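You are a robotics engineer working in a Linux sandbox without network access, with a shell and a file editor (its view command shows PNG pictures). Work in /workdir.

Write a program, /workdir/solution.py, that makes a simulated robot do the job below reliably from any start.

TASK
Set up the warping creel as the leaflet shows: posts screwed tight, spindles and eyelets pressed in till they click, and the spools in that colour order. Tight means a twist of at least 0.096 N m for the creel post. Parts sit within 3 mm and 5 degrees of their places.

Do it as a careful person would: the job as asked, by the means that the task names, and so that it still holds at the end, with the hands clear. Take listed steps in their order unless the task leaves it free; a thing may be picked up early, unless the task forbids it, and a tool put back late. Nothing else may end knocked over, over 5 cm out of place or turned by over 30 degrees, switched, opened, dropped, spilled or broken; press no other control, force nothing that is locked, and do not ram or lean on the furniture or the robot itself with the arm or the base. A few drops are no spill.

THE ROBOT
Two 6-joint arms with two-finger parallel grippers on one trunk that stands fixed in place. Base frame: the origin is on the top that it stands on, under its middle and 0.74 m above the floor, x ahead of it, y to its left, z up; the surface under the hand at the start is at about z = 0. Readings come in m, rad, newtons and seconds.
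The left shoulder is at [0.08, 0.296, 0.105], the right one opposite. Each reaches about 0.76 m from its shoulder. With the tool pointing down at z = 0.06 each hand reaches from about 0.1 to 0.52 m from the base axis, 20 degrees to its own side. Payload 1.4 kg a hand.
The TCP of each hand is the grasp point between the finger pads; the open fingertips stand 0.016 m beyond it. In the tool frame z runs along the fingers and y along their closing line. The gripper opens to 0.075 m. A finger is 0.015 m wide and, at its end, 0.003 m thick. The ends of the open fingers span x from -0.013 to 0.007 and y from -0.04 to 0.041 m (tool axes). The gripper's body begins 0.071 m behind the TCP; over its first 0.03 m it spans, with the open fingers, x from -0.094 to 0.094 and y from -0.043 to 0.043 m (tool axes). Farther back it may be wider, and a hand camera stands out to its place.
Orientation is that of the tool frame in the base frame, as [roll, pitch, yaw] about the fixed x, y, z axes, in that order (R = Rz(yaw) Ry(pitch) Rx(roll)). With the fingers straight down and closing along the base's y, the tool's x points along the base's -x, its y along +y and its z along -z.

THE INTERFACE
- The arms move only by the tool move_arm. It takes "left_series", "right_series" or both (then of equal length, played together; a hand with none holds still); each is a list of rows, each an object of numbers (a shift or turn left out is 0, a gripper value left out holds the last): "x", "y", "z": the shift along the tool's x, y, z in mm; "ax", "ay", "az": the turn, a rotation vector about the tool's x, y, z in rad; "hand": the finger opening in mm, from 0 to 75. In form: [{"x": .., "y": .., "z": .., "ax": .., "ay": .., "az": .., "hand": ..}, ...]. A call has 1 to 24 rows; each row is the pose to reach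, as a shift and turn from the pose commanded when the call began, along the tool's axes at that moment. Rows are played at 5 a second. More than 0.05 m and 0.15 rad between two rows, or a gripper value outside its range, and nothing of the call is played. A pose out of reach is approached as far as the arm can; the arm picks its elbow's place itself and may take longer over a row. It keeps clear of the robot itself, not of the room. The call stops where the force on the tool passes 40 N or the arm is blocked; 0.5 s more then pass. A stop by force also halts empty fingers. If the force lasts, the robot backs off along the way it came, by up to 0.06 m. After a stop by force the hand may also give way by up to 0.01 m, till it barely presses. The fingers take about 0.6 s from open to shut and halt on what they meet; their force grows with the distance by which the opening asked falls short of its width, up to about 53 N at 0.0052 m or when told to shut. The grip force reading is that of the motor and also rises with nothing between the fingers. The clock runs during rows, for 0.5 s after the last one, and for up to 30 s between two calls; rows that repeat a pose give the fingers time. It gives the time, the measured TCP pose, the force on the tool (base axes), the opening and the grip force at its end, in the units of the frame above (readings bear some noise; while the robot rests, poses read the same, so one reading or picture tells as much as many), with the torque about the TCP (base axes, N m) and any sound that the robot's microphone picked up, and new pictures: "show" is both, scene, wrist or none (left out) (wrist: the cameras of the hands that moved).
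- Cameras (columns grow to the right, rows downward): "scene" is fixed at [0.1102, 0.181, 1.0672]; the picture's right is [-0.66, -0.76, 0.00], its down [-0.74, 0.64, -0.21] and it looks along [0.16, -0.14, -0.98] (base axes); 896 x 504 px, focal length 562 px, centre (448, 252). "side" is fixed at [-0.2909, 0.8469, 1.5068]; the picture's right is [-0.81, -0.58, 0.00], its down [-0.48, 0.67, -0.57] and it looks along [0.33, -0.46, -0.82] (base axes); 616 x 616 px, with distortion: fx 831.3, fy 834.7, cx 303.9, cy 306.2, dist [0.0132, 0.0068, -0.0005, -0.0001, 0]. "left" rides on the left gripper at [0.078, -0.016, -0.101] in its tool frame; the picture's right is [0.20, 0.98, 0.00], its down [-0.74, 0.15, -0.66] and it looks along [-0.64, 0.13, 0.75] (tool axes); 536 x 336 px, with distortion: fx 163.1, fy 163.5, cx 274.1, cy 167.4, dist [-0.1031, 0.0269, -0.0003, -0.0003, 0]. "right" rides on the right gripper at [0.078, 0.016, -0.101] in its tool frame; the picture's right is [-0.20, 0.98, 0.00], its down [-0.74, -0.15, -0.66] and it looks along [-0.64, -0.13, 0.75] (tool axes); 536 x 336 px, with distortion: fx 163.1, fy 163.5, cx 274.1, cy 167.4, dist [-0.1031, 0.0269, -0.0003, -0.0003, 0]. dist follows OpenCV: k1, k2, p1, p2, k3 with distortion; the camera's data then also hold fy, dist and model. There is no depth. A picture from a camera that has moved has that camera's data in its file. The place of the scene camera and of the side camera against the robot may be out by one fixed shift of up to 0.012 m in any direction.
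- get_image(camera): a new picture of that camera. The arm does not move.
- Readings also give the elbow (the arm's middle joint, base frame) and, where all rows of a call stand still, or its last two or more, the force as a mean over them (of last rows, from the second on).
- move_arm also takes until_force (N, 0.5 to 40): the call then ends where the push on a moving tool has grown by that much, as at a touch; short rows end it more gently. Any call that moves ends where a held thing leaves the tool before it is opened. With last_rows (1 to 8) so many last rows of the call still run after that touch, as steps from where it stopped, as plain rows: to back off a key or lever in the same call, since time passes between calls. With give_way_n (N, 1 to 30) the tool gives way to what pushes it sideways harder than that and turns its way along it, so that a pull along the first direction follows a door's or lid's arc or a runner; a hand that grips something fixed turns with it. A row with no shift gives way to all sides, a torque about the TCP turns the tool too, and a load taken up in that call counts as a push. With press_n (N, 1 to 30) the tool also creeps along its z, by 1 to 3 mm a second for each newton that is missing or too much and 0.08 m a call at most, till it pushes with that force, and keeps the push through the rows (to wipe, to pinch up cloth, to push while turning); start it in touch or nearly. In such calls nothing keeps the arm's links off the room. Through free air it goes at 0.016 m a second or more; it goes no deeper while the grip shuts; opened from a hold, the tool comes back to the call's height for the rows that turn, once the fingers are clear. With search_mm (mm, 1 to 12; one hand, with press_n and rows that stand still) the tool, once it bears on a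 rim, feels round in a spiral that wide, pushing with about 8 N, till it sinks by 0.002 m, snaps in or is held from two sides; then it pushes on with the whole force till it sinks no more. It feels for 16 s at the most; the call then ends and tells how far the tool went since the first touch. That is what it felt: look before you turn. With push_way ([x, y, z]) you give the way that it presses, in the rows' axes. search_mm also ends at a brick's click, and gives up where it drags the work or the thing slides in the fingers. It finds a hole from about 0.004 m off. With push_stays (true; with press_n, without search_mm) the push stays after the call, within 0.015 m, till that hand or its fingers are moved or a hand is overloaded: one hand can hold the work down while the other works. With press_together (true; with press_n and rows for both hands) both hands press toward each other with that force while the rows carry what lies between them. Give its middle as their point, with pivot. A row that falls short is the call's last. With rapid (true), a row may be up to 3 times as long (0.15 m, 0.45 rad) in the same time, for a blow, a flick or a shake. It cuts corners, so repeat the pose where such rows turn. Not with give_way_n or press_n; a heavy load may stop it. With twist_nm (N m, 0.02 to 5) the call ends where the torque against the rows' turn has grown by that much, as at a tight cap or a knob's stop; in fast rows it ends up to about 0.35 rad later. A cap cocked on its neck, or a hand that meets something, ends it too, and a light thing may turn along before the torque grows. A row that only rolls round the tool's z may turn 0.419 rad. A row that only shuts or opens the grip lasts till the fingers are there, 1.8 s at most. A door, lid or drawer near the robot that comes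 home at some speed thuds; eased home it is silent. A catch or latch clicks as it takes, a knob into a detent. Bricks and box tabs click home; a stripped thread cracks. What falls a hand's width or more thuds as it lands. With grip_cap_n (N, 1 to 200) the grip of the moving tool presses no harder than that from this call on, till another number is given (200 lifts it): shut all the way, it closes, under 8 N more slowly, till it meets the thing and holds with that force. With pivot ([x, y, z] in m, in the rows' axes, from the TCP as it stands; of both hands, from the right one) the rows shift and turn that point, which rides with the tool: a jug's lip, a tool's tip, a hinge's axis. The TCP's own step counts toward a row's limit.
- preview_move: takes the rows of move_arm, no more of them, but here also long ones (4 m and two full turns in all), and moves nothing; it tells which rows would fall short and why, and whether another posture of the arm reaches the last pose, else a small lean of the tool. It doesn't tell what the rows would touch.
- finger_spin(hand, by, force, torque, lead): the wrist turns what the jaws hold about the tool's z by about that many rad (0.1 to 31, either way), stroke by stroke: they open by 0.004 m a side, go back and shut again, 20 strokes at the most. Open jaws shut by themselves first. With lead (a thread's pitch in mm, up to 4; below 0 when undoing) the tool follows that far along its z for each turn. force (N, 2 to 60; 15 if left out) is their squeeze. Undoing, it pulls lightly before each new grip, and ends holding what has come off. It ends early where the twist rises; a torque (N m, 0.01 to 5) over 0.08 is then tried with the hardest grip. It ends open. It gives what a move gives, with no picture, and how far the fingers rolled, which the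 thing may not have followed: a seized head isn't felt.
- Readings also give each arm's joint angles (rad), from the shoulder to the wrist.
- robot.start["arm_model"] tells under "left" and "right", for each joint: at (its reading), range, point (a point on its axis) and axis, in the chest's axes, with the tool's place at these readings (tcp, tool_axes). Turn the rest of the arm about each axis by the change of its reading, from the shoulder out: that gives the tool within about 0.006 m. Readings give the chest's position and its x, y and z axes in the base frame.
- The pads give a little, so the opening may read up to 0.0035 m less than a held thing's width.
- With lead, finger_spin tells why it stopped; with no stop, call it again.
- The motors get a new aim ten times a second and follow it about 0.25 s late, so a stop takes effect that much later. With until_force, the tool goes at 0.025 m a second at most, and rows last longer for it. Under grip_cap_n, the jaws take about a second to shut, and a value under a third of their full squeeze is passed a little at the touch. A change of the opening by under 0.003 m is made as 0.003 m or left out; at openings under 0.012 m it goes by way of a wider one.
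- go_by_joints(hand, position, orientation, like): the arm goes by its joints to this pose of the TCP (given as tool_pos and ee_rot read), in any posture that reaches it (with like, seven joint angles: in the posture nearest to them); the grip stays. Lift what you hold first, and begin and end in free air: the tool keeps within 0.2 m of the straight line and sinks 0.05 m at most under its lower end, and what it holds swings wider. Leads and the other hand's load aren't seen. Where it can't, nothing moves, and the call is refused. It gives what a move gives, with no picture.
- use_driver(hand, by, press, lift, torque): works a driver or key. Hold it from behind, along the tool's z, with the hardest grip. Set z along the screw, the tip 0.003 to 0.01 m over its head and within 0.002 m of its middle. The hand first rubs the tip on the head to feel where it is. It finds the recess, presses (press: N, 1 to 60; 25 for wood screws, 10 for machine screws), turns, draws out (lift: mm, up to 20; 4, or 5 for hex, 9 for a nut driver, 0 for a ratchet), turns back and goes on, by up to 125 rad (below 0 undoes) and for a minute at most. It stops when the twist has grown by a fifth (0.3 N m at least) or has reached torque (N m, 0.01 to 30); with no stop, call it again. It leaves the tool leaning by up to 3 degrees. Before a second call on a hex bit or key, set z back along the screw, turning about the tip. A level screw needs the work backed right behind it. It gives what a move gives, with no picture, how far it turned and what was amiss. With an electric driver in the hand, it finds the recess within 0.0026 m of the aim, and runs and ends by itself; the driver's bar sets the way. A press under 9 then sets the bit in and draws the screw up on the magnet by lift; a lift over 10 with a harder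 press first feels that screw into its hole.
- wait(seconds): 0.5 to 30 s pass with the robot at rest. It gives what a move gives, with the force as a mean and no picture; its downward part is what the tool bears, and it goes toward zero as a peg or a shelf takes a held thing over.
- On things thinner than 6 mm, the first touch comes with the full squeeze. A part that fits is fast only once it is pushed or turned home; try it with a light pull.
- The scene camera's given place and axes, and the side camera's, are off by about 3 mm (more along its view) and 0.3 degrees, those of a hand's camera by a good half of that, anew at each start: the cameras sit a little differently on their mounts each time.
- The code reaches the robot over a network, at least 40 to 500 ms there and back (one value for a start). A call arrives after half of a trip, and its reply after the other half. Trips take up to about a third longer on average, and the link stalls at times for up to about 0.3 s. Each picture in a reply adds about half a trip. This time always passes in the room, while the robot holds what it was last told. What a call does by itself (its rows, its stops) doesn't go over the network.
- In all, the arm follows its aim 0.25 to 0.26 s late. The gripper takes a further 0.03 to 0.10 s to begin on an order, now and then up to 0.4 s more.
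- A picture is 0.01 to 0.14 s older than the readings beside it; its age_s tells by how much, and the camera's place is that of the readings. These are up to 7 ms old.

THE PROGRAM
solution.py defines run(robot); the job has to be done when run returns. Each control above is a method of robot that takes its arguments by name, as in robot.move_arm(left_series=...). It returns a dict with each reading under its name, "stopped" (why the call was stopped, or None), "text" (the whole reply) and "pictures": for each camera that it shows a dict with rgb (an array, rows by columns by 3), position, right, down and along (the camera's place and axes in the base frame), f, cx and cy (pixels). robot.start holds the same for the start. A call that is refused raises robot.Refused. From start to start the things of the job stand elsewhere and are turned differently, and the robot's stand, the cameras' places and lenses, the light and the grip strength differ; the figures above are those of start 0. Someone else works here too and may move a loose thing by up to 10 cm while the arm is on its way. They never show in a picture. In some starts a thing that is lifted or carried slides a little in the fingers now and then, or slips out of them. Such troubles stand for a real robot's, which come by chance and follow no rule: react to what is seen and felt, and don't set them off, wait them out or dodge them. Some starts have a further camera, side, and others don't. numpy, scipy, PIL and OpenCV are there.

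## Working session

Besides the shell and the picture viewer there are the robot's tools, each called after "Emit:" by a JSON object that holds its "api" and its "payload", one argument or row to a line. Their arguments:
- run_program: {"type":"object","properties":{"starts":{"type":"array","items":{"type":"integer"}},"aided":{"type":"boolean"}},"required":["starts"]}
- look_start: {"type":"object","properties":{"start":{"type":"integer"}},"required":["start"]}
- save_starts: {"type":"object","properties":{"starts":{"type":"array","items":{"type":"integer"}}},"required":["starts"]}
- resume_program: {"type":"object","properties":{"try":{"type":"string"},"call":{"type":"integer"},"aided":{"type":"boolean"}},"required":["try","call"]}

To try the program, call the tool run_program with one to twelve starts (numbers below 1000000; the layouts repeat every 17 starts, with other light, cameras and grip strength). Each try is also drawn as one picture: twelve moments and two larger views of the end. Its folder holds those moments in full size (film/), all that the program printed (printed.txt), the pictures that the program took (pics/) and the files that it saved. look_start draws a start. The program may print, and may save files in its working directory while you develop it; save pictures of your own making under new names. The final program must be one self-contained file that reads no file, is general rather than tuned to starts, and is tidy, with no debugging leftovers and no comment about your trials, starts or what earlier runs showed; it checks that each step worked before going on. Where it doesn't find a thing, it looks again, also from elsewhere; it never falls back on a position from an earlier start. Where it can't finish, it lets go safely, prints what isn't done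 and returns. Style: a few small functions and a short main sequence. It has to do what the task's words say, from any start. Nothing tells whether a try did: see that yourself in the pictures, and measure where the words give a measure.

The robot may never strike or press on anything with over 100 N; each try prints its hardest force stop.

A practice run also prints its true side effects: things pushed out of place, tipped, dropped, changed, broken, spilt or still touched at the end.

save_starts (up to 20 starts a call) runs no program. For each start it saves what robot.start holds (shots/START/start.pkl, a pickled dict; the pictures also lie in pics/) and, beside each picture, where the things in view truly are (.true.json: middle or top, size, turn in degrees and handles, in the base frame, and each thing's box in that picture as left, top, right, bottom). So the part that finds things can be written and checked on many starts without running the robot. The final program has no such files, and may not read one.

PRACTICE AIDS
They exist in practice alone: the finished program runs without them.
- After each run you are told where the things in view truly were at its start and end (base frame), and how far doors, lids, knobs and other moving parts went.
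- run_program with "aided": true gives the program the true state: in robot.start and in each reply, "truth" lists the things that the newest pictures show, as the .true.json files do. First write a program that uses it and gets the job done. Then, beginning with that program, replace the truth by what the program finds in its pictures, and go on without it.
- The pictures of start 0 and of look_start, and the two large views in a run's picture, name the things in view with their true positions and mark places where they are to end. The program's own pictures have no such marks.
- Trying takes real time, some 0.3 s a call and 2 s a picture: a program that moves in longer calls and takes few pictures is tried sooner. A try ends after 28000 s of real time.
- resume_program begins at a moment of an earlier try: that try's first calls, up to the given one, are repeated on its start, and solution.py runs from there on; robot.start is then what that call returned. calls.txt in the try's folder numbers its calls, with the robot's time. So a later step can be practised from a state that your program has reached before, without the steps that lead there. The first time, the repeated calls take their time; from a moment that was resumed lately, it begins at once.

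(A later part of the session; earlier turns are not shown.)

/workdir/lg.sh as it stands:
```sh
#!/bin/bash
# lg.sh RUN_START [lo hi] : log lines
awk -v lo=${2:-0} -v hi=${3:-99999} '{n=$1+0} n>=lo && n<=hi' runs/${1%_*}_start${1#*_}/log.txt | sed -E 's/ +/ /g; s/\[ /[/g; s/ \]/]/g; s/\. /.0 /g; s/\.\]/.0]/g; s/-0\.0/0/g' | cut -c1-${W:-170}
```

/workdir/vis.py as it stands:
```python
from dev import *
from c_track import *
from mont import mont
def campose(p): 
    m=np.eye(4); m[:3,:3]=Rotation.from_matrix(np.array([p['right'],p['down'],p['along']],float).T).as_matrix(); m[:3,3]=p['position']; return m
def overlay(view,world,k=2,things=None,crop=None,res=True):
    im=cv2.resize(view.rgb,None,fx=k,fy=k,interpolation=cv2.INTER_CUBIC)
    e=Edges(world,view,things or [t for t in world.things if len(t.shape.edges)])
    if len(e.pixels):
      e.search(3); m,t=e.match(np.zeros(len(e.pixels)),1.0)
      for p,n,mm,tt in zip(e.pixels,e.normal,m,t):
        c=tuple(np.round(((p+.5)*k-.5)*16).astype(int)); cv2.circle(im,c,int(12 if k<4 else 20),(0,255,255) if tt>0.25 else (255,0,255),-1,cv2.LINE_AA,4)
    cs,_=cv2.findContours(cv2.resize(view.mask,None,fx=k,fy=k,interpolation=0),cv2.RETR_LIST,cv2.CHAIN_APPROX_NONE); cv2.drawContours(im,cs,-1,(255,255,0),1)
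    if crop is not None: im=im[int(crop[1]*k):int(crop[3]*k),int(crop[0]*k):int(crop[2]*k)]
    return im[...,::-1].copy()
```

```bash
cd /workdir; cat src/h_skill.py src/i_main.py devrun.py
```

```text
from g_look import *

# ---------------------------------------------------------------- handling the parts

SLIDE = spread(2.5, 0.1, 2.5, 0.1, 2.5, 0.1)
TURNING_GRIP, TIGHT, PUSHES = 28, 0.11, (8, 14, 19, 24, 28, 32, 35)


class Seat:
    """The place of a part on the part in another seat."""

    def __init__(self, kind, on, place, turn=0.0, part=None):
        self.kind, self.on, self.local, self.part, self.done = kind, on, pose(place, Z * turn), part, False

    def at(self, height=0.0):
        return self.on.part.pose @ self.local @ pose(Z * height)


def holds_width(arm, kind):
    return abs(arm.opening - GRIPS[kind].width + 1.3 * MM) < 2.7 * MM


def loosen(arm, share=1.0):
    """Allow that the held thing may have slid between the pads."""
    arm.world.doubt(arm.held, share * SLIDE, arm.hand.pose)


def jog(shop, size):
    """Allow that the base may have been pushed by about size mm."""
    shop.forget(shop.base, 1, size * spread(1, 1, 0, 0, 0, 0.3))


def take(shop, thing, grasp):
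    """Pick a thing up and lift it clear."""
    arm, kind = turn_of(grasp.arm), thing.kind
    start = stand_off(arm, thing.pose @ grasp.turn @ grasp.hold, grasp.opening)
    need(travel(arm, arm.posture(start), grasp.opening), 'there is no way to the ' + kind)
    shop.look(arm)
    need(min(other.trust for other in shop.loose()) > LOST, 'things have moved')
    need(arm.move(thing.pose @ grasp.turn @ grasp.hold, 7 * MM), 'the hand stopped short of the ' + kind)
    arm.grip(0, GRIPS[kind].force)
    log('   gripped %.1f' % (arm.opening / MM), twist(inv(thing.pose @ grasp.turn @ grasp.hold) @ arm.hand.pose) / spread(*[1] * 6))
    need(holds_width(arm, kind), 'the fingers missed the ' + kind)
    hand, flat = arm.hand.pose, np.array([1, 0, 1])
    held = inv(hand) @ thing.pose @ grasp.turn
    held = frame(held[:3, 3] * flat, held[:3, 0] * flat, held[:3, 2] * flat)
    thing.place(hand @ held, spread(1, 0.4, 1, 0.5, 2, 0.5), arm.hand, hand)
    arm.held = thing
    need(arm.move(pose(Z * LIFT) @ hand, 5 * MM) and holds_width(arm, kind), 'the %s did not come up' % kind)
    shop.look(arm)


def let_go(arm, where, sigma, parent=None):
    """Open the fingers, with the thing coming to rest at a pose, and draw the hand back."""
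    thing, grip = arm.held, GRIPS[arm.held.kind]
    arm.grip(grip.width + 0.7 * grip.spare)
    arm.held = None
    thing.place(where, sigma, parent)
    arm.world.look(arm)
    arm.move(stand_off(arm, arm.hand.pose, arm.opening), 7 * MM)


def put_down(shop, arm, places):
    """Put the held thing down at the easiest of these resting places."""
    thing = arm.held
    merit, turns = rate(arm, thing, places, inv(thing.local)[None], step=180 if GRIPS[thing.kind].tilt else 20, least=-2 * MM)
    i = (merit[:, 0] - 5 * norm(places[:, :3, 3] - thing.pose[:3, 3], axis=1)).argmax()
    place = places[i] @ turns[i, 0]
    need(np.isfinite(merit[i, 0]) and travel(arm, arm.posture(pose(Z * 0.02) @ place @ inv(thing.local))),
         'there is no way to put the %s down' % thing.kind)
    shop.look(arm)
    need(arm.move(place @ inv(thing.local), 5 * MM), 'the %s was not put down' % thing.kind)
    let_go(arm, pose(thing.pose[:3, 3] * [1, 1, 0] - place[:3, 3] * [1, 1, 0]) @ place, spread(2, 2, 2, 2, 2, 2))


class Fitting:
    """Guides the part in an arm's fingers into its seat, while the other hand's camera watches from the side."""

    def __init__(self, arm, seat):
        self.arm, self.seat, self.part, self.grip, self.shop = arm, seat, arm.held, GRIPS[seat.kind], arm.world
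        merit, turns = rate_at_seat(arm, self.part, seat, inv(self.part.local)[None], least=-2 * MM)
        need(np.isfinite(merit[0]), 'the %s is held awry' % seat.kind)
        self.turn, tips = turns[0], np.outer(POST_ROW, X) if seat.kind == 'rail' else [Z * self.part.shape.bounds[0, 2]]
        self.tips = np.array(sorted(tips, key=lambda tip: norm(apply(self.part.local, tip))))
        self.aims = np.tile(Z * (self.grip.entry + HOVER), (len(tips), 1))

    def homes(self):
        return apply(self.seat.at() @ self.turn, self.tips)

    def offsets(self):
        """Where each tip of the part is against its home."""
        return apply(self.part.pose, self.tips) - self.homes()

    def tool(self):
        """The tool pose that puts the tips at their aims."""
        centre = self.homes().mean(0)
        levers = self.homes() - centre
        turn = np.cross(levers, self.aims).sum(0) / (np.square(levers).sum() + 1e-9)
        return pose(centre + self.aims.mean(0), turn) @ pose(-centre) @ self.seat.at() @ self.turn @ inv(self.part.local)

    def go(self, k, height, aside=0, step=4 * MM, run_up=0.0):
        self.aims[k] = Z * height + aside
        need(self.arm.move(self.tool(), step, run_up) and holds_width(self.arm, self.seat.kind), 'the %s met something' % self.seat.kind)

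    def sinks(self, k, depth, aside):
        """Lower a tip to a depth in its hole; tells whether it went along."""
        self.go(k, self.grip.entry - depth, aside, 3 * MM)
        log('     sink %.0f' % (depth / MM), self.offsets()[k] / MM, self.arm.force)
        return self.offsets()[k, 2] < self.grip.entry - 0.55 * depth

    def look(self):
        for arm in self.shop.arms:
            self.shop.look(arm)
        need(self.part.trust > LOST, 'the %s is not to be seen in the hand' % self.seat.kind)

    def enter(self, k):
        """Lower one tip into its hole, trying again a little aside while it lands on the rim."""
        entry, drift, other = self.grip.entry, np.zeros(3), self.arm.other
        any(travel(other, q, 0.075) for distance in (0.2, 0.26, 0.33, 0.4) for q in
            viewpoints(other, self.homes()[k] + entry * Z, distance, [self.arm.camera.pose[:3, 3]], 0.5)[:2])
        for attempt in range(12):
            loosen(self.arm, 0.3 if attempt % 3 else 1)
            self.look()
            aside = heading(2.4 * attempt) * np.clip(0.35 * (attempt - 2), 0, 2.5) * MM
            log('   hover', k, attempt, self.offsets()[k] / MM, 'in hand', twist(self.part.local) / spread(*[1] * 6))
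            for _ in range(3):
                self.go(k, entry + 2 * MM, aside - drift, 3 * MM, 0 if k else 1.1 * DEG)
                miss = (self.offsets()[k] - aside) * [1, 1, 0]
                log('     near', self.offsets()[k] / MM)
                if norm(miss) < 1.3 * MM:
                    break
                drift += 0.6 * miss
                self.go(k, entry + HOVER, aside - drift, 6 * MM)
            if self.sinks(k, 5 * MM, aside - drift) and self.sinks(k, min(entry - self.grip.release + MM, 11 * MM), aside - drift):
                self.aims[k, :2] = -drift[:2]
                return
            self.go(k, entry + HOVER, aside - drift, 6 * MM)
            jog(self.shop, 0.2)
        raise Snag('the %s does not go in' % self.seat.kind)

    def run(self):
        need(travel(self.arm, self.arm.posture(self.tool())), 'there is no way to the seat of the ' + self.seat.kind)
        for k in range(len(self.tips)):
            self.enter(k)
        self.go(slice(None), self.grip.release - MM, self.aims * [1, 1, 0], 5 * MM)
        log('   down', self.offsets() / MM, self.arm.force)
        need((self.offsets()[:, 2] < self.grip.release + 4 * MM).all(), 'the %s sticks' % self.seat.kind)
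        self.seat.part = self.part
        jog(self.shop, 0.3)
        let_go(self.arm, self.seat.at(self.grip.release - MM), spread(0.3, 0.3, 2, 0.5, 0.5, 0), self.seat.on.part)
        self.shop.look(self.arm.other)
        log('   seated', twist(inv(self.seat.at()) @ self.part.pose) / spread(*[1] * 6), self.part.trust)
        need(self.part.trust > LOST, 'the %s did not stay in its seat' % self.seat.kind)


def drag(arm, q):
    """Play a stroke; gives the mean torque that the wrist bore in it."""
    torques = []
    for part in np.array_split(q[1:], 2):
        need(arm.play(part, rest=0) or 'left the tool' in arm.reply['text'], 'the post could not be turned')
        torques += [STIFFNESS[5] * arm.strain[5], arm.reply[arm.side + '_wrist_torque'][2]]
    return np.mean(torques)


def screw(shop, seat):
    """Turn a post stroke by stroke till the fingers, with a squeeze that twists well enough, twice slip on it."""
    post = seat.part
    arm, hold = turning_hold(post)
    q = stroke(turn_of(arm), post, hold)
    need(len(q) > 6 and travel(arm, arm.posture(stand_off(arm, arm.tool(q[0]), 0.04)), 0.04), 'there is no way to turn the post')
    shop.look(arm)
    need(post.trust > LOST and arm.move(arm.tool(stroke(arm, post, hold)[0]), 7 * MM), 'the post is not within reach')
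    turned, slips = 0, 0
    while slips < 2 and turned < 7:
        q = stroke(arm, post, hold)
        need(arm.play(q[:1]) and arm.grip(0, TURNING_GRIP) and holds_width(arm, 'post'), 'the fingers missed the post')
        torque = drag(arm, q)
        arm.grip(0.036)
        torque += drag(arm, q[::-1])
        turned, slips = turned + (len(q) - 1) * 6.5 / 360, (slips + 1) * (torque > TIGHT)
        jog(shop, 2.5 if slips else 0.5)
        shop.forget(post, 1, spread(0, 0, 0.6, 0, 0, 0))
        shop.look(arm)
        log('   stroke %.2f torque %.2f' % (turned, torque), twist(inv(seat.at()) @ post.pose) / spread(*[1] * 6))
    arm.move(stand_off(arm, arm.hand.pose, arm.opening), 7 * MM)
    need(slips == 2 and (inv(seat.at()) @ post.pose)[2, 3] < 1.5 * MM, 'the post does not tighten')


def press(shop, seat):
    """Bear down on a part with the shut fingertips, ever harder, till it clicks."""
    part = seat.part
    top = Z * part.shape.bounds[1, 2]
    options = sorted((option for arm in shop.arms for option in push_poses(arm, apply(part.pose, top), PUSHES[-1])), key=lambda o: o[0])
    for _, arm, tool in options[:5]:
        if travel(turn_of(arm), arm.posture(pose(apply(part.pose, top) + 0.014 * Z) @ tool), 0):
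            break
    else:
        raise Snag('there is no way to press the ' + seat.kind)
    arm.grip(0, 30)
    for height in (5 * MM, -2 * MM):
        shop.look(arm)
        need(part.trust > LOST and arm.move(pose(apply(part.pose, top) + height * Z) @ tool, 3 * MM), 'the %s is not within reach' % seat.kind)
    q, clicks = arm.q, arm.clicks
    give = yielding(arm, q, apply(part.pose, top))
    log('   press', arm.side, 'lean %.0f' % (np.arccos(-tool[2, 2]) / DEG), give * 30 / DEG)
    for force in PUSHES:
        if not arm.steer([forward(q + force * give, arm.side)] * 2) or arm.clicks > clicks:
            break
        log('    push', force, arm.force, (arm.q - q) / DEG)
    arm.steer([forward(q + share * force * give, arm.side) for share in (0.6, 0.3, 0, 0)])
    arm.move(pose(apply(part.pose, top) + 0.014 * Z) @ tool, 5 * MM)
    jog(shop, 1)
    shop.look(arm)
    need(arm.clicks > clicks, 'the %s did not click' % seat.kind)


def bring(shop, seat):
    """Fetch a part and set it into its seat; if no one grasp will do for that, put it down in between."""
    for _ in range(4):
        thing = fetch(shop, seat.kind)
        grasp, rest = plan(thing, seat)
        thing.tries += 1
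        need(grasp, 'the %s cannot be grasped' % seat.kind)
        log(' ', seat.kind, middle(thing) / MM, grasp.arm.side, 'merit %.1f' % grasp.merit, twist(grasp.hold) / spread(*[1] * 6), 'rest' if rest is not None else '')
        take(shop, thing, grasp)
        if rest is None:
            return Fitting(grasp.arm, seat).run()
        put_down(shop, grasp.arm, rest[None])
        thing.tries = -1
    raise Snag('the %s cannot be brought to its seat' % seat.kind)


def free_hands(shop):
    """Get both hands empty and clear of things."""
    for arm in shop.arms:
        thing = arm.held
        if thing and holds_width(arm, thing.kind):
            arm.move(pose(Z * 0.015) @ arm.hand.pose, 5 * MM)
            put_down(shop, turn_of(arm), resting_places(thing))
        elif thing:
            thing.place(thing.pose, np.zeros(6))
            arm.held, thing.trust = None, 2 * LOST
        if clearance(arm, arm.q[None]) < 0.01:
            arm.grip(min(arm.opening + 0.008, 0.075))
            arm.move(stand_off(arm, arm.hand.pose, arm.opening), 7 * MM)


def mount(shop, seat):
    """Fill a seat and make its part fast, with fresh tries after snags."""
    for attempt in range(6):
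        try:
            if attempt:
                free_hands(shop)
                if seat.part and seat.part.trust < LOST:
                    seat.part.place(seat.part.pose, np.zeros(6))
                    seat.part.trust, seat.part = 2 * LOST, None
                catch_up(shop, [])
            if seat.part is None:
                bring(shop, seat)
            if seat.kind in FASTENING:
                FASTENING[seat.kind](shop, seat)
            seat.part.place(seat.at(), spread(0.2, 0.2, 0.3, 0.15, 0.15, 0), seat.on.part)
            seat.done = True
            return
        except Snag as snag:
            log('SNAG', snag)
            complaint = snag
            for arm in shop.arms:
                arm.shunned.append(arm.q)
    raise complaint


FASTENING = {'post': screw, 'spindle': press, 'eyelet': press}


def seats_of(base, colours):
    """The seats of the creel, in the order of the leaflet."""
    base = Seat('base', None, (0, 0, 0), part=base)
    posts = [Seat('post', base, (0, y, BASE_TOP)) for y in POST_ROW]
    spindles = [Seat('spindle', base, (0, y, BASE_TOP)) for y in ROW]
    spools = [Seat(colour, spindle, (0, 0, 0.005)) for colour, spindle in zip(colours, spindles)]
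    rail = Seat('rail', base, (0, 0, BASE_TOP + POST_HEIGHT), 90 * DEG)
    return [*posts, *spindles, *spools, rail, *(Seat('eyelet', rail, (x, 0, RAIL_HEIGHT)) for x in ROW)]


def clear_hands(shop):
    """Put down what is still held and fold both arms away."""
    try:
        free_hands(shop)
    except Snag as snag:
        print('A hand is not free, as %s.' % snag)
    for arm in shop.arms * 2:
        park(arm)
from h_skill import *

# ---------------------------------------------------------------- the job


def run(robot):
    shop, seats = Shop(robot), []
    try:
        seats = seats_of(shop.base, survey(shop))
        for seat in seats:
            mount(shop, seat)
        print('The creel is set up.')
    except Snag as snag:
        print('Not finished, as %s. Still to be mounted: %s.' % (snag, ', '.join(s.kind for s in seats if not s.done) or 'all parts'))
    finally:
        clear_hands(shop)
"""dev only: runs the job with logging and checkpoints"""
import os; os.environ['OMP_NUM_THREADS']='1'; os.environ['OPENBLAS_NUM_THREADS']='1'
import sys,pickle,time,traceback,shutil
if not os.path.exists('src'): shutil.copytree('/workdir/src','src',ignore=shutil.ignore_patterns('__pycache__'))
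sys.path[:0]=[os.path.abspath('src'),'/workdir']
from i_main import *
import g_look,h_skill
cv2.setNumThreads(1)
np.set_printoptions(precision=1,suppress=True,linewidth=170)
def extra(r): return [l[:160] for l in r['text'].split('\n') if l.strip() and not l.startswith(('t:','left_','right_','chest','left joints','right joints','stops so far'))]
class Rec:
    now=None
    def __init__(s,robot): s.real=robot; s.start=robot.start; s.n=0; s.t=0; s.last=None; Rec.now=s
    def __getstate__(s): return dict(n=s.n,t=s.t,start=None,last=None)
    def __getattr__(s,k):
        if k.startswith('__') or k=='real': raise AttributeError(k)
        f=getattr(s.real,k)
        def g(**kw):
            s.n+=1; r=s.last=f(**kw); s.t=r.get('t',s.t); e=extra(r) if k!='get_image' else []
            if e: log('   !!',e)
            return r
        return g
def log(*w):
    with open('log.txt','a') as f: print('%4d %4.0f'%(Rec.now.n,Rec.now.t),*w,file=f)
_call=Arm.call
def call(arm,aims,opening=None,**o):
    q0=arm.q; ok=_call(arm,aims,opening,**o)
    with open('moves.pkl','ab') as f: pickle.dump(dict(n=Rec.now.n,side=arm.side,q0=q0,q=arm.q,aims=inverse(np.array(aims),arm.side),way=arm.way,ok=ok,held=arm.held and arm.held.kind,lag=arm.lag,force=arm.force,
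       who=[f.name for f in traceback.extract_stack()[-7:-1]]),f)
    return ok
Arm.call=call
g_look.log=h_skill.log=log
_look=Shop.look
def look(shop,arm=None,picture=None):
    before=[(t.kind,t.pose) for t in shop.seen]
    v=_look(shop,arm,picture); R=Rec.now
    rec=dict(n=R.n,name=arm.side if arm else 'scene',pose=v.pose,focal=v.focal,centre=v.centre,dist=v.dist,mask=np.packbits(v.mask>0),size=v.mask.shape,fitted=v.fitted,
      things=[(t.kind,t.pose,t.trust,v.tally.get(t),t.parent.__class__.__name__ if t.parent is None else (t.parent.kind or 'hand')) for t in shop.seen],before=before,
      hands=[(a.hand.pose,a.opening,a.q) for a in shop.arms],truth=(R.last or {}).get('truth'))
    with open('looks.pkl','ab') as f: pickle.dump(rec,f)
    if not v.fitted and v.tally: log('   unfitted look',rec['name'])
    return v
Shop.look=look; View.fitted=False
def save(name,shop,seats):
    pickle.dump((shop,seats),open('ck%s.pkl'%name,'wb')); log('CHECKPOINT',name,'cpu %.0f'%time.process_time())
def load(path):
    shop,seats=pickle.load(open(path,'rb'))
    for t in shop.nodes:
        if t.kind: t.shape=SHAPES[t.kind]
    return shop,seats
def job(robot,resume=None,upto=99,skip=()):
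    seats=[]
    if resume:
        shop,seats=load('/workdir/runs/'+resume); shop.robot.real=robot; Rec.now=shop.robot
    else: shop=Shop(Rec(robot))
    try:
        if not resume: seats=seats_of(shop.base,survey(shop)); save('s',shop,seats)
        for i,seat in enumerate(seats[:upto]):
            if not seat.done and i not in skip: mount(shop,seat); save(i,shop,seats)
        log('ALL DONE')
    except Exception:
        log(traceback.format_exc()); print('FAILED',sys.exc_info()[1]); save('x',shop,seats)
    clear_hands(shop); log('end cpu %.0f'%time.process_time())
```

```bash
cd /workdir; df -h . | tail -1; du -sh runs; du -sh runs/019*; cat ed.py lc.sh; cat d12.py; cat cmp.py
```

```text
/dev/vda        252G  3.8G   78G   5% /
1.2G	runs
64M	runs/019_start34
60M	runs/019_start39
118M	runs/019_start40
72M	runs/019_start45
import re
def sub(f,a,b,n=1):
    p='/workdir/'+(f if '.' in f else 'src/'+f+'.py'); s=open(p).read()
    assert s.count(a)==n,(f,a[:60],s.count(a)); open(p,'w').write(s.replace(a,b))
def func(f,name,new):
    """replace a def (top level or method) by new text"""
    p='/workdir/'+(f if '.' in f else 'src/'+f+'.py'); s=open(p).read()
    m=list(re.finditer(r'^( *)(def|class) %s\b.*\n(?:\1 .*\n|\n+(?=\1 ))*'%re.escape(name),s,re.M)); assert len(m)==1,(f,name,len(m))
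    open(p,'w').write(s[:m[0].start()]+new.lstrip('\n')+s[m[0].end():])
#!/bin/bash
# compact log
W=${W:-120} ./lg.sh "$@" | grep -v -E "${X:-locate|push}" | sed -E 's/^ ?[0-9]+ [0-9]+ (near|sink|push)/\1/; s/^ ?([0-9]+) [0-9]+ unfitted look (.).*/U\1\2/; s/^ ?([0-9]+) [0-9]+ /\1 /' | awk '{ if ($1=="near"||$1=="sink"||$1=="push"||$1 ~ /^U[0-9]/) printf " | %s", $0; else printf "\n%s", $0}' | cut -c1-${C:-330}; echo
"""offline: detect with recorded views, then plan the whole job"""
import sys,pickle,time; sys.path[:0]=['/workdir','/workdir/src']
from h_skill import *
import g_look,dev
np.set_printoptions(precision=2,suppress=True,linewidth=170)
def shop_of(n):
    import os
    f='data/shop%d.pkl'%n
    class R: start=dev.load(n)
    if os.path.exists(f):
        s=pickle.load(open(f,'rb'))
        for t in s.nodes:
            if t.kind: t.shape=SHAPES[t.kind]
        for a in s.arms: a.clicks=0; a.shunned=[]
        return s
    w,T,V=pickle.load(open('data/w%d.pkl'%n,'rb')); s=Shop(R)
    for k in FIXTURES: s[k].place(T[k].local,np.zeros(6))
    for a,b in zip(s.arms,[x for x in w.nodes if isinstance(x,Arm)]): a.error=b.error; a.q=PARKED*np.r_[np.sign(SHOULDER[a.side][1]),np.ones(5)]; a.shift(0); a.robot=None
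    s.bare=np.any([bare_table(v) for v in V],0); find_front(s,V); lg=g_look.log; g_look.log=lambda*a:0
    for k in('leaflet','rail','post',*COLOURS,'spindle','eyelet'): locate(s,k,V)
    g_look.log=lg
    sheet=s['leaflet'].pose; s['wall'].place(frame(sheet[:3,3],sheet[:3,0],Z),np.zeros(6)); s['unseen'].known=False
    g_look.view_of=lambda*a,**k:[]
    try: read_leaflet(s,V[:8])
    except Snag: pass
    s.robot=None; pickle.dump(s,open(f,'wb')); return s
def desc(g): 
    p=apply(g.hold,[PAD,0,.008])*1000
    return '%s m%.1f x%.0f h%.0f l%.0f o%.0f'%(g.arm.side[0],g.merit,p[0],p[2],np.degrees(np.arctan2(-g.hold[0,2],-g.hold[2,2])),g.opening*1000)
if __name__=='__main__':
  KINDS=sys.argv.pop(1).split(',')
  for n in map(int,sys.argv[1:]):
    s=shop_of(n); B=s.base.pose; out=[]; print('layout',n,B[:2,3],[k for k in PARTS if s.missing(k)]); t0=time.time()
    for seat in seats_of(s.base,('blue','white','red','yellow')):
        kind=seat.kind; L=s.loose([kind]); o=kind[:2]+':'
        if not L: t=s.missing(kind)[0]; o+=' -'
        elif kind in KINDS:
          t=min(L,key=covered)
          for hop in range(3):
            g,rest=plan(t,seat)
            if g is None: o+=' NONE'; break
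            o+=' '+desc(g)
            if rest is None:
                if kind=='rail': o+=' roll %.0f'%(rate_at_seat(g.arm,t,seat,g.hold[None])[1][0][2,1]/DEG)
                break
            o+=' >'; t.place(rest,np.zeros(6))
        else: t=L[0]
        t.place(seat.at(),np.zeros(6),seat.on.part); seat.part=t
        if kind=='post': a,h=turning_hold(t); o+=' %s %d %s'%(a.side[0],len(stroke(a,t,h)),desc(Grasp(0,a,h,0,0)))
        if kind in('spindle','eyelet'):
            P=sorted((p for a in s.arms for p in push_poses(a,apply(t.pose,Z*t.shape.bounds[1,2]),35)),key=lambda p:p[0])
            o+=' P %s l%.0f c%.0f'%(P[0][1].side[0],np.arccos(-P[0][2][2,2])/DEG,(P[0][0]-.1*P[0][2][2,2])/DEG) if P else ' NOPUSH'
        if kind in KINDS: out.append(o)
    print('   '+' | '.join(out),'%.0fs'%(time.time()-t0),flush=True)
"""cmp.py RUN lo-hi : held thing, estimate against truth, relative to the base"""
from show import *
np.set_printoptions(precision=1,suppress=True,linewidth=170)
NAME={'post':('creel post',.078),'spindle':('creel spindle',.0375),'eyelet':('guide eyelet',-.001),'rail':('guide rail',.01),**dict.fromkeys(('blue','red','white','yellow'),('warp spool',.036))}
d=rundir(sys.argv[1]); lo,hi=map(int,sys.argv[2].split('-')); B=None
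for r in looks(d):
    T=r['truth'] or []
    for t in T:
        if t['name']=='creel base': B=pose(np.array(t['centre'])*[1,1,0],Z*(t['yaw']+90)*DEG)
    if not lo<=r['n']<=hi: continue
    b=[t[1] for t in r['things'] if t[0]=='base'][0]; o='%d %s %s'%(r['n'],r['name'][0],'' if r['fitted'] else 'UNFIT')
    for t in r['things']:
        if t[4]=='hand' and B is not None:
            name,h=NAME[t[0]]; c=apply(inv(b)@t[1],Z*h); U=[u for u in T if u['name']==name]
            if U:
                u=min(U,key=lambda u:norm(apply(inv(B),u['centre'])-c)); o+=' %s est %s err %s tilt est %.1f true %s'%(t[0],c/MM,(c-apply(inv(B),u['centre']))/MM,np.arccos(t[1][2,2])/DEG,u['tilt'])
    print(o)
```

```bash
cd /workdir; cat show.py; ./lc.sh 019_start40 0 330 | head -120
```

```text
"""show.py RUN call... [-z kind] : overlays of recorded looks"""
import sys,glob,pickle; sys.path[:0]=['/workdir','/workdir/src']
from c_track import *
from vis import overlay
from mont import mont
def looks(d):
    out=[]
    with open(d+'/looks.pkl','rb') as f:
        while True:
            try: out.append(pickle.load(f))
            except EOFError: break
    fs=sorted((f for f in glob.glob(d+'/pics/*.png') if not f.split('/')[-1].startswith('000')),key=lambda f:int(f.split('/')[-1].split('_')[0]))
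    real=[r for r in out if r['n']>0]
    for r,f in zip(real[::-1],fs[::-1]): r['file']=f
    for r in out: r.setdefault('file',d+'/pics/000_scene.png')
    return out
def rundir(r): return glob.glob('/workdir/runs/%s*'%r)[0] if '_' not in r else glob.glob('/workdir/runs/%s_start%s'%tuple(r.split('_')))[0]
def rebuild(d,rec):
    w=World(); f=rec['file']
    v=View(dict(rgb=cv2.imread(f)[...,::-1].copy(),f=rec['focal'][0],fy=rec['focal'][1],cx=rec['centre'][0]+.5,cy=rec['centre'][1]+.5,dist=rec['dist']),Node(w,rec['pose']),np.unpackbits(rec['mask'])[:np.prod(rec['size'])].reshape(rec['size']))
    for t in rec['things']: Node(w,t[1],kind=t[0])
    return w,v
if __name__=='__main__':
    a=sys.argv[1:]; opt={}
    for k in('-z','-k','-c','-r','-w'):
        if k in a: i=a.index(k); opt[k]=a[i+1]; del a[i:i+2]
    d=rundir(a[0]); L=looks(d); want=[]
    for x in a[1:]:
        lo,hi=(x.split('-')*2)[:2] if '-' in x else (x,x); want+=[r for r in L if int(lo)<=r['n']<=int(hi)]
    ims=[]
    for r in want:
        w,v=rebuild(d,r); k=float(opt.get('-k',1.5 if r['name']!='scene' else .9)); crop=None
        if '-z' in opt:
            z=opt['-z']
            if ',' in z: p=np.array(list(map(float,z.split(','))))/1000
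            else: p=[apply(t[1],Z*SHAPES[t[0]].bounds[0,2]) for t in r['things'] if t[4]=='hand'][0]
            c=v.project(p); h=int(opt.get('-w',45)); c=np.clip(c,h,np.array(r['size'][::-1])-h); crop=[*(c-h),*(c+h)]; k=float(opt.get('-k',4))
        ims.append(overlay(v,w,k,crop=crop))
        if '-r' in opt: im=cv2.resize(v.rgb,None,fx=k,fy=k,interpolation=cv2.INTER_CUBIC)[...,::-1]; ims[-1]=im if crop is None else im[int(crop[1]*k):int(crop[3]*k),int(crop[0]*k):int(crop[2]*k)]
        print(r['n'],r['name'],r['fitted'],' '.join('%s:%.0f/%.0f'%(t[0][:3],t[3][1],t[3][0]) for t in r['things'] if t[3] is not None and t[3][0]>3))
    mont(ims,int(opt.get('-c',4 if '-z' in opt else 2)),'/workdir/v/m.png',labels=['%d %s'%(r['n'],r['name']) for r in want])
awk: fatal: cannot open file `runs/019_startstart40/log.txt' for reading: No such file or directory
```

```bash
cd /workdir; ./lc.sh 019_40 0 900 | cut -c1-260 | head -150
```

```text
20 front 5.090213941506442 4.116486792830145
20 leaflet (np.float64(1.8388311889032078), ('blue', 'white', 'red', 'yellow')) 1.3192733041612201
20 CHECKPOINT s cpu 33
24 post [415.9 589.2 103.7] left merit 16.9 [-4.9 0.0 124.6 0.0 160.0 0.0] 
29 gripped 18.8 [2.0 1.2 10.8 -0.1 1.1 -0.1]
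36 hover 0 0 [0.8 -0.6 14.3] in hand [31.0 -0.1 109.7 0.0 -163.0 0.0] | near [2.0 0.9 11.1] | near [-1.7 -0.5 9.4] | near [-0.4 -1.2 9.6] | sink 5 [-0.4 -1.8 8.5] [3.3 0.5 4.5]
45 hover 0 1 [-2.5 0.8 20.5] in hand [32.2 -0.2 109.0 0.0 -162.6 0] | near [-1.0 0.5 10.3] | sink 5 [-0.4 0.3 9.2] [1.8 3.2 5.5]
50 hover 0 2 [-2.5 2.2 18.4] in hand [33.5 -0.3 108.7 0 -162.0 -0.1] | near [0.2 -0.4 9.4] | sink 5 [1.3 0.4 7.5] [2.3 2.2 3.4]
55 hover 0 3 [0.3 -0.9 19.2] in hand [34.1 -0.4 109.1 0 -161.1 -0.2] | near [0.3 -0.7 9.6] | sink 5 [-0.9 0.2 3.2] [2.3 2.2 1.2] | sink 8 [-0.9 -0.3 2.9] [3.5 2.6 3.2]
59 down [[-0.8 -0.7 3.0]] [2.0 3.5 3.1]
63 seated [0 0.0 1.7 -0.3 0.1 0.0] 2
77 stroke 0.67 torque 0.03 [0.1 0 0.7 -0.2 0.0 0.0]
85 stroke 1.34 torque 0.04 [0.1 -0.1 0.2 -0.2 0.0 0.0]
93 stroke 2.00 torque 0.06 [0.1 -0.1 -0.5 -0.1 0.0 0.0]
101 stroke 2.67 torque 0.02 [0.1 -0.1 -1.1 -0.1 0.0 0.0]
109 stroke 3.34 torque 0.05 [0.1 -0.1 -2.0 -0.1 0.0 0.0]
117 stroke 4.01 torque 0.07 [0.1 -0.1 -2.5 -0.1 0.0 0.0]
125 stroke 4.68 torque 0.21 [0.1 -0.1 -2.8 -0.1 0 0.0]
133 stroke 5.34 torque 0.22 [0.1 -0.1 -2.9 -0.1 0 0.0]
134 CHECKPOINT 0 cpu 42
138 post [415.8 659.8 103.7] left merit 16.8 [-5.3 0.0 124.2 0.0 155.0 0.0] 
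143 gripped 18.8 [1.5 -2.1 5.5 0 0.6 0.1]
150 hover 0 0 [0.4 -0.7 21.0] in hand [44.9 1.0 109.6 0.2 -155.9 0.9] | near [-1.2 -0.6 11.9] | near [-0.6 1.7 11.0] | near [0.5 -1.1 11.6] | sink 5 [0.5 0.0 4.6] [2.7 -0.5 2.5] | sink 8 [-1.5 0.4 3.5] [1.4 -1.1 3.3]
158 down [[-1.4 0.5 3.1]] [1.2 -1.2 5.0]
162 seated [0 -0.1 1.7 -0.2 0.4 0] 2
176 stroke 0.67 torque 0.04 [0 0 1.0 -0.1 0.2 0]
184 stroke 1.34 torque 0.02 [-0.1 0 0.5 0 0.2 0]
192 stroke 2.00 torque 0.09 [-0.1 0.0 -0.1 0 0.2 0]
200 stroke 2.67 torque 0.05 [-0.1 0.0 -0.9 0 0.2 0]
208 stroke 3.34 torque 0.01 [-0.2 0 -1.3 0 0.2 0]
216 stroke 4.01 torque 0.11 [-0.2 0 -2.1 0 0.2 0]
224 stroke 4.68 torque 0.28 [-0.2 0 -2.6 0 0.2 0]
225 CHECKPOINT 1 cpu 47
230 spindle [221.7 530.7 11.4] left merit 10.0 [10.8 0.0 75.0 0 -100.0 0] 
235 gripped 10.6 [1.3 0.7 0.3 0.0 -0.1 0.5]
243 hover 0 0 [0.6 5.5 28.0] in hand [-72.7 -0.2 23.6 0.1 99.6 0.0] | near [1.5 5.6 18.1] | near [3.6 4.6 17.1] | near [-1.8 0.8 15.3] | sink 5 [0.4 -0.1 13.5] [-4.4 2.1 1.9]
253 hover 0 1 [0.3 -1.5 23.8] in hand [-73.1 -0.3 23.5 0.1 99.4 0.1] | near [-0.8 -0.9 16.5] | sink 5 [1.3 0.9 11.2] [-7.5 2.6 -0.4] | sink 11 [3.3 1.5 10.7] [-9.9 0.4 3.7]
259 hover 0 2 [2.3 2.4 26.4] in hand [-73.3 -0.3 23.1 0.1 99.1 0.1] | near [1.6 1.3 16.6] | near [-0.6 0.2 15.9] | sink 5 [2.3 2.5 14.4] [-9.3 2.7 1.3]
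266 hover 0 3 [0.2 2.5 27.4] in hand [-73.3 -0.3 22.9 0.0 98.6 0.1]
266 SNAG the spindle met something
281 spindle [192.0 660.0 16.6] left merit 10.9 [-11.7 0.0 68.0 0.0 95.0 0.0] 
285 gripped 10.9 [2.1 -0.2 3.0 0.6 0.1 -0.6]
293 hover 0 0 [-0.1 2.5 25.0] in hand [65.8 -0.3 15.6 -0.1 -95.6 -0.2] | near [-0.5 -0.4 15.7] | sink 5 [0.2 -1.4 12.6] [-0.9 1.6 3.5] | sink 11 [0.1 -1.3 3.8] [-0.9 0.7 2.1]
297 down [[-0.3 -0.8 0.5]] [-0.4 -0.3 2.6]
301 seated [-0.1 -0.1 0.6 0.3 -0.1 0.0] 2
310 press left lean 15 [0.0 6.4 5.7 -0.5 0.2 0.5]
313 !! ['heard: snap']
316 CHECKPOINT 2 cpu 63
320 spindle [448.6 539.4 17.2] left merit 10.9 [-7.7 0.0 66.3 0.0 85.0 0.0] rest
324 gripped 13.4 [1.7 0.9 1.6 0.4 0.5 2.2]
324 SNAG the fingers missed the spindle
336 spindle [242.3 409.8 10.7] left merit 14.6 [7.7 0.0 44.1 0 -125.0 0] 
341 gripped 10.9 [0.3 0.6 1.0 0.0 0.2 0.1]
349 hover 0 0 [-1.2 -0.7 24.7] in hand [-31.5 -0.2 29.8 0.1 125.2 -0.1] | near [-0.3 0 15.0] | sink 5 [0.9 -1.1 10.7] [-0.5 4.7 1.5] | sink 11 [0.8 -0.1 4.6] [0.8 -0.1 3.6]
353 down [[0.6 0.0 1.1]] [1.2 0.8 1.2]
357 seated [0.1 0.1 0.6 -0.4 -0.3 0.0] 2
366 press left lean 10 [0.0 5.8 5.6 -0.4 0.2 -0.4]
369 !! ['heard: snap']
372 CHECKPOINT 3 cpu 75
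377 spindle [449.0 539.0 17.2] left merit 10.4 [-8.2 0.0 32.7 0.0 95.0 0.0] rest
381 gripped 10.9 [1.4 4.9 2.2 -1.2 0.3 0.5]
394 spindle [499.6 494.7 11.7] left merit 15.0 [-8.5 0.0 35.7 0.0 115.0 0.0] 
398 gripped 10.9 [-0.2 1.1 0.8 0.0 0 -0.3]
406 hover 0 0 [1.4 0.7 21.1] in hand [29.8 -0.2 22.9 -0.2 -113.9 -0.3] | near [-0.1 0.3 19.5] | sink 5 [-1.4 -0.3 10.2] [0.7 1.7 1.8] | sink 11 [-1.3 -0.1 3.2] [0.1 2.0 1.8]
410 down [[-0.8 0.1 0.6]] [-5.5 1.9 1.2]
414 seated [0.1 -0.1 1.5 -0.2 0.2 0] 2
422 press left lean 10 [0.0 5.6 5.6 -1.1 -0.6 0.4]
425 !! ['heard: snap']
428 CHECKPOINT 4 cpu 85
432 spindle [478.7 610.1 19.4] left merit 10.6 [-6.0 0.0 28.9 0.0 65.0 0.0] rest
437 gripped 10.9 [0.4 1.1 0.0 -0.1 0.0 0.1]
450 spindle [482.5 438.1 11.5] left merit 15.0 [-8.4 0.0 36.4 0.0 120.0 0.0] 
454 gripped 11.2 [-0.3 0.6 -2.2 -0.1 0.1 0.1]
462 hover 0 0 [0.8 2.2 24.0] in hand [28.2 0.0 28.4 0.4 -120.6 0.4] | near [-1.6 0.1 19.0] | near [-0.2 -0.2 18.5] | sink 5 [-0.9 -0.2 10.4] [-0.6 1.2 1.2] | sink 11 [-1.0 -0.4 3.9] [0.3 1.0 2.4]
468 down [[-1.2 -0.6 0.9]] [-1.8 1.8 5.9]
472 seated [0.1 0 0.6 0.2 -0.1 0] 2
480 press left lean 10 [0.0 5.7 5.6 -0.6 0.5 -0.5]
483 !! ['heard: snap']
486 CHECKPOINT 5 cpu 95
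491 blue [415.4 -0.1 44.3] left merit 16.9 [-1.3 0.0 56.6 0 -165.0 0] 
496 gripped 45.4 [1.8 0.7 0.1 -0.1 0.1 0]
504 hover 0 0 [-0.5 -3.9 95.6] in hand [-16.9 -0.5 53.5 -0.1 164.9 0.4] | near [0.2 -2.6 89.2] | near [-0.9 0.4 87.7] | sink 5 [0.1 0.6 80.3] [6.0 2.0 3.8] | sink 11 [-0.4 0.4 72.1] [3.9 1.0 1.3]
510 down [[-0.3 0.0 1.2]] [-0.9 0.3 3.5]
514 seated [-0.1 0.1 0.4 -0.3 -0.1 0.0] 2
514 CHECKPOINT 6 cpu 98
521 white [477.9 227.3 36.5] left merit 16.9 [-4.5 0.0 55.0 0.0 165.0 0.0] 
525 gripped 44.2 [0.4 -0.3 -0.8 0.1 0 0.1]
532 hover 0 0 [0.4 -1.4 93.2] in hand [9.8 -0.1 54.7 0.0 -165.2 0.1] | near [-1.3 0 85.1] | near [-0.4 -0.5 85.2] | sink 5 [0.6 -0.8 79.2] [3.0 0.8 1.4] | sink 11 [-0.6 -0.3 72.4] [4.5 0.0 2.5]
538 down [[0.4 1.5 0.5]] [0.9 -1.5 1.2]
542 seated [0.2 0 0.4 0.1 0.1 0] 2
542 CHECKPOINT 7 cpu 101
549 red [327.7 111.2 44.7] left merit 16.9 [-4.9 0.0 54.6 0.0 160.0 0.0] 
553 gripped 45.4 [-0.6 1.0 0.6 0.3 -0.1 0.1]
560 hover 0 0 [-3.6 0.4 96.1] in hand [13.8 0.1 51.4 0 -161.6 0.0] | near [-4.2 2.2 94.0] | near [1.5 -1.4 86.2] | near [-0.5 0.5 85.5] | sink 5 [0.3 -0.1 80.0] [3.9 0.6 2.3] | sink 11 [1.2 -0.9 73.4] [3.6 1.4 1.7]
568 down [[-0.7 -0.6 6.0]] [0.9 1.1 8.0]
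572 seated [-0.2 -0.1 1.0 0.1 -0.2 0] 2
572 CHECKPOINT 8 cpu 105
579 yellow [338.4 12.8 44.4] left merit 16.1 [-5.9 0.0 53.2 0.0 145.0 0.0] 
583 gripped 45.1 [0.8 -2.6 -0.6 0.2 0.1 0.4]
590 hover 0 0 [1.5 0.5 93.3] in hand [24.4 0.2 48.7 0.0 -147.2 0.1] | near [0.0 1.5 86.3] | near [-1.9 -1.4 87.8] | near [0 -1.8 86.7] | sink 5 [-0.2 0.7 81.2] [3.6 1.9 1.3] | sink 11 [0.2 0.5 74.6] [3.7 -0.3 1.7]
599 down [[0.4 0.7 0.5]] [0.7 0.7 0.7]
603 seated [0.3 0.0 0.6 0.1 0.3 0] 2
603 CHECKPOINT 9 cpu 109
610 rail [370.2 725.9 18.0] left merit 12.3 [82.6 0.0 15.2 0.0 140.0 0.0] 
615 gripped 29.4 [-0.7 -0.1 -0.5 0.2 -0.2 0.1]
623 hover 0 0 [-1.7 -0.5 14.1] in hand [73.2 -0.4 -40.4 -0.3 -139.8 0.9] | near [1.0 -1.0 9.4] | near [0.2 -1.1 11.5] | sink 5 [-1.4 1.3 5.8] [3.8 -0.8 2.0] | sink 8 [-1.2 1.2 0.9] [3.2 -1.5 1.8]
631 hover 1 0 [-0.1 0.8 16.3] in hand [73.3 -0.3 -40.4 -0.4 -139.8 1.0] | near [0.7 0.7 12.4] | sink 5 [-0.1 0.0 4.1] [3.9 1.6 1.2] | sink 8 [0 0.0 0.7] [3.6 0.8 2.0]
635 down [[-0.5 -0.1 -0.5]
 [0 -0.1 0.7]] [4.1 1.8 0.5]
639 seated [-0.1 0.1 -2.5 0.5 0.1 0] 2
639 CHECKPOINT 10 cpu 115
651 eyelet [267.5 30.2 17.4] left merit 13.1 [-9.4 0.0 7.1 0.0 100.0 0.0] 
655 gripped 17.9 [-0.3 1.8 1.5 -0.2 -0.1 -0.1]
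663 hover 0 0 [-0.4 1.6 25.7] in hand [5.2 0 8.5 0 -99.5 0] | near [-1.7 1.1 16.2] | near [0.8 0.1 15.5] | sink 5 [0.0 0 10.5] [2.1 0.4 2.5] | sink 10 [0.5 0.3 3.8] [-0.8 -0.7 1.6]
669 down [[0.9 0.3 3.1]] [-1.3 0.2 -0.2]
673 seated [0.0 0.0 3.8 0 0.0 0] 08097863745770778
681 press left lean 30 [0.0 6.3 6.4 11.4 -8.9 2.4]
683 !! ['heard: snap']
686 CHECKPOINT 11 cpu 127
691 eyelet [236.4 -33.2 38.7] right merit 2.2 [-6.5 0.0 -2.9 0.0 50.0 0.0] rest
695 gripped 17.6 [1.6 -0.3 -2.1 -0.5 1.0 0.8]
708 eyelet [186.1 -106.8 9.1] left merit 13.6 [-9.2 0.0 4.3 0.0 95.0 0.0] 
714 gripped 17.9 [0.7 -0.8 1.8 -0.1 0.1 0.1]
723 hover 0 0 [1.5 1.6 24.1] in hand [3.1 0.0 8.6 0 -94.7 0] | near [0.4 1.7 16.6] | near [-0.2 -0.8 16.5] | sink 5 [-0.7 -0.4 9.5] [-0.7 0.1 1.6] | sink 10 [-1.1 -0.1 4.1] [-0.2 -1.0 2.9]
729 down [[-1.1 0.2 3.7]] [1.2 -1.3 1.5]
733 seated [0.0 0 3.3 0.0 0.0 0.0] 0.30196406212872995
741 press left lean 29 [0.0 5.8 6.0 8.4 -10.8 3.1]
744 !! ['heard: snap']
747 CHECKPOINT 12 cpu 139
752 SNAG the eyelet cannot be grasped
757 eyelet [343.7 -43.2 19.0] right merit 13.7 [-9.0 0.0 3.5 0.0 90.0 0.0] 
762 gripped 17.9 [-1.6 0.8 0.4 -0.2 -0.2 0.2]
768 hover 0 0 [-0.8 -1.8 33.7] in hand [4.4 -0.1 8.2 0 -90.0 -0.1] | near [-0.6 -1.3 14.0] | near [-0.7 2.6 14.7] | near [-1.6 2.8 14.2] | sink 5 [-0.8 1.8 13.0] [1.7 9.7 1.9]
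778 hover 0 1 [-0.2 -2.0 26.2] in hand [4.3 -0.1 8.1 0 -89.8 0] | near [0.4 -0.9 11.4] | sink 5 [0.3 -0.7 7.2] [0.5 10.3 2.4] | sink 10 [0.2 -0.3 6.9] [0.6 7.5 2.3]
782 down [[0.3 -0.5 6.2]] [-2.5 -8.8 -1.6]
786 seated [0.0 0.1 4.0 0.0 0.0 0.0] 2
794 press left lean 24 [0.0 5.5 5.9 6.3 -12.3 3.8]
797 !! ['heard: snap']
800 CHECKPOINT 13 cpu 150
804 SNAG the eyelet cannot be grasped
808 SNAG the eyelet cannot be grasped
812 SNAG the eyelet cannot be grasped
816 eyelet [219.9 138.8 21.8] left merit 5.2 [-11.2 0.0 6.5 0.0 95.0 0.0] 
820 gripped 17.1 [0 -1.0 -5.5 0.5 0 -0.6]
823 !! ['heard: thud', 'stopped in row 12 (left hand): the held thing left the tool; the commanded pose is now the
823 SNAG there is no way to the seat of the eyelet
825 lost eyelet -8 | U843r | U846r | U853r | U858r | U868r | U876r | U878r | U880r | U882r | U884r | U886r | U888r | U890r | U892r | U894r
894 SNAG no eyelet can be made out | U896r | U898r
```

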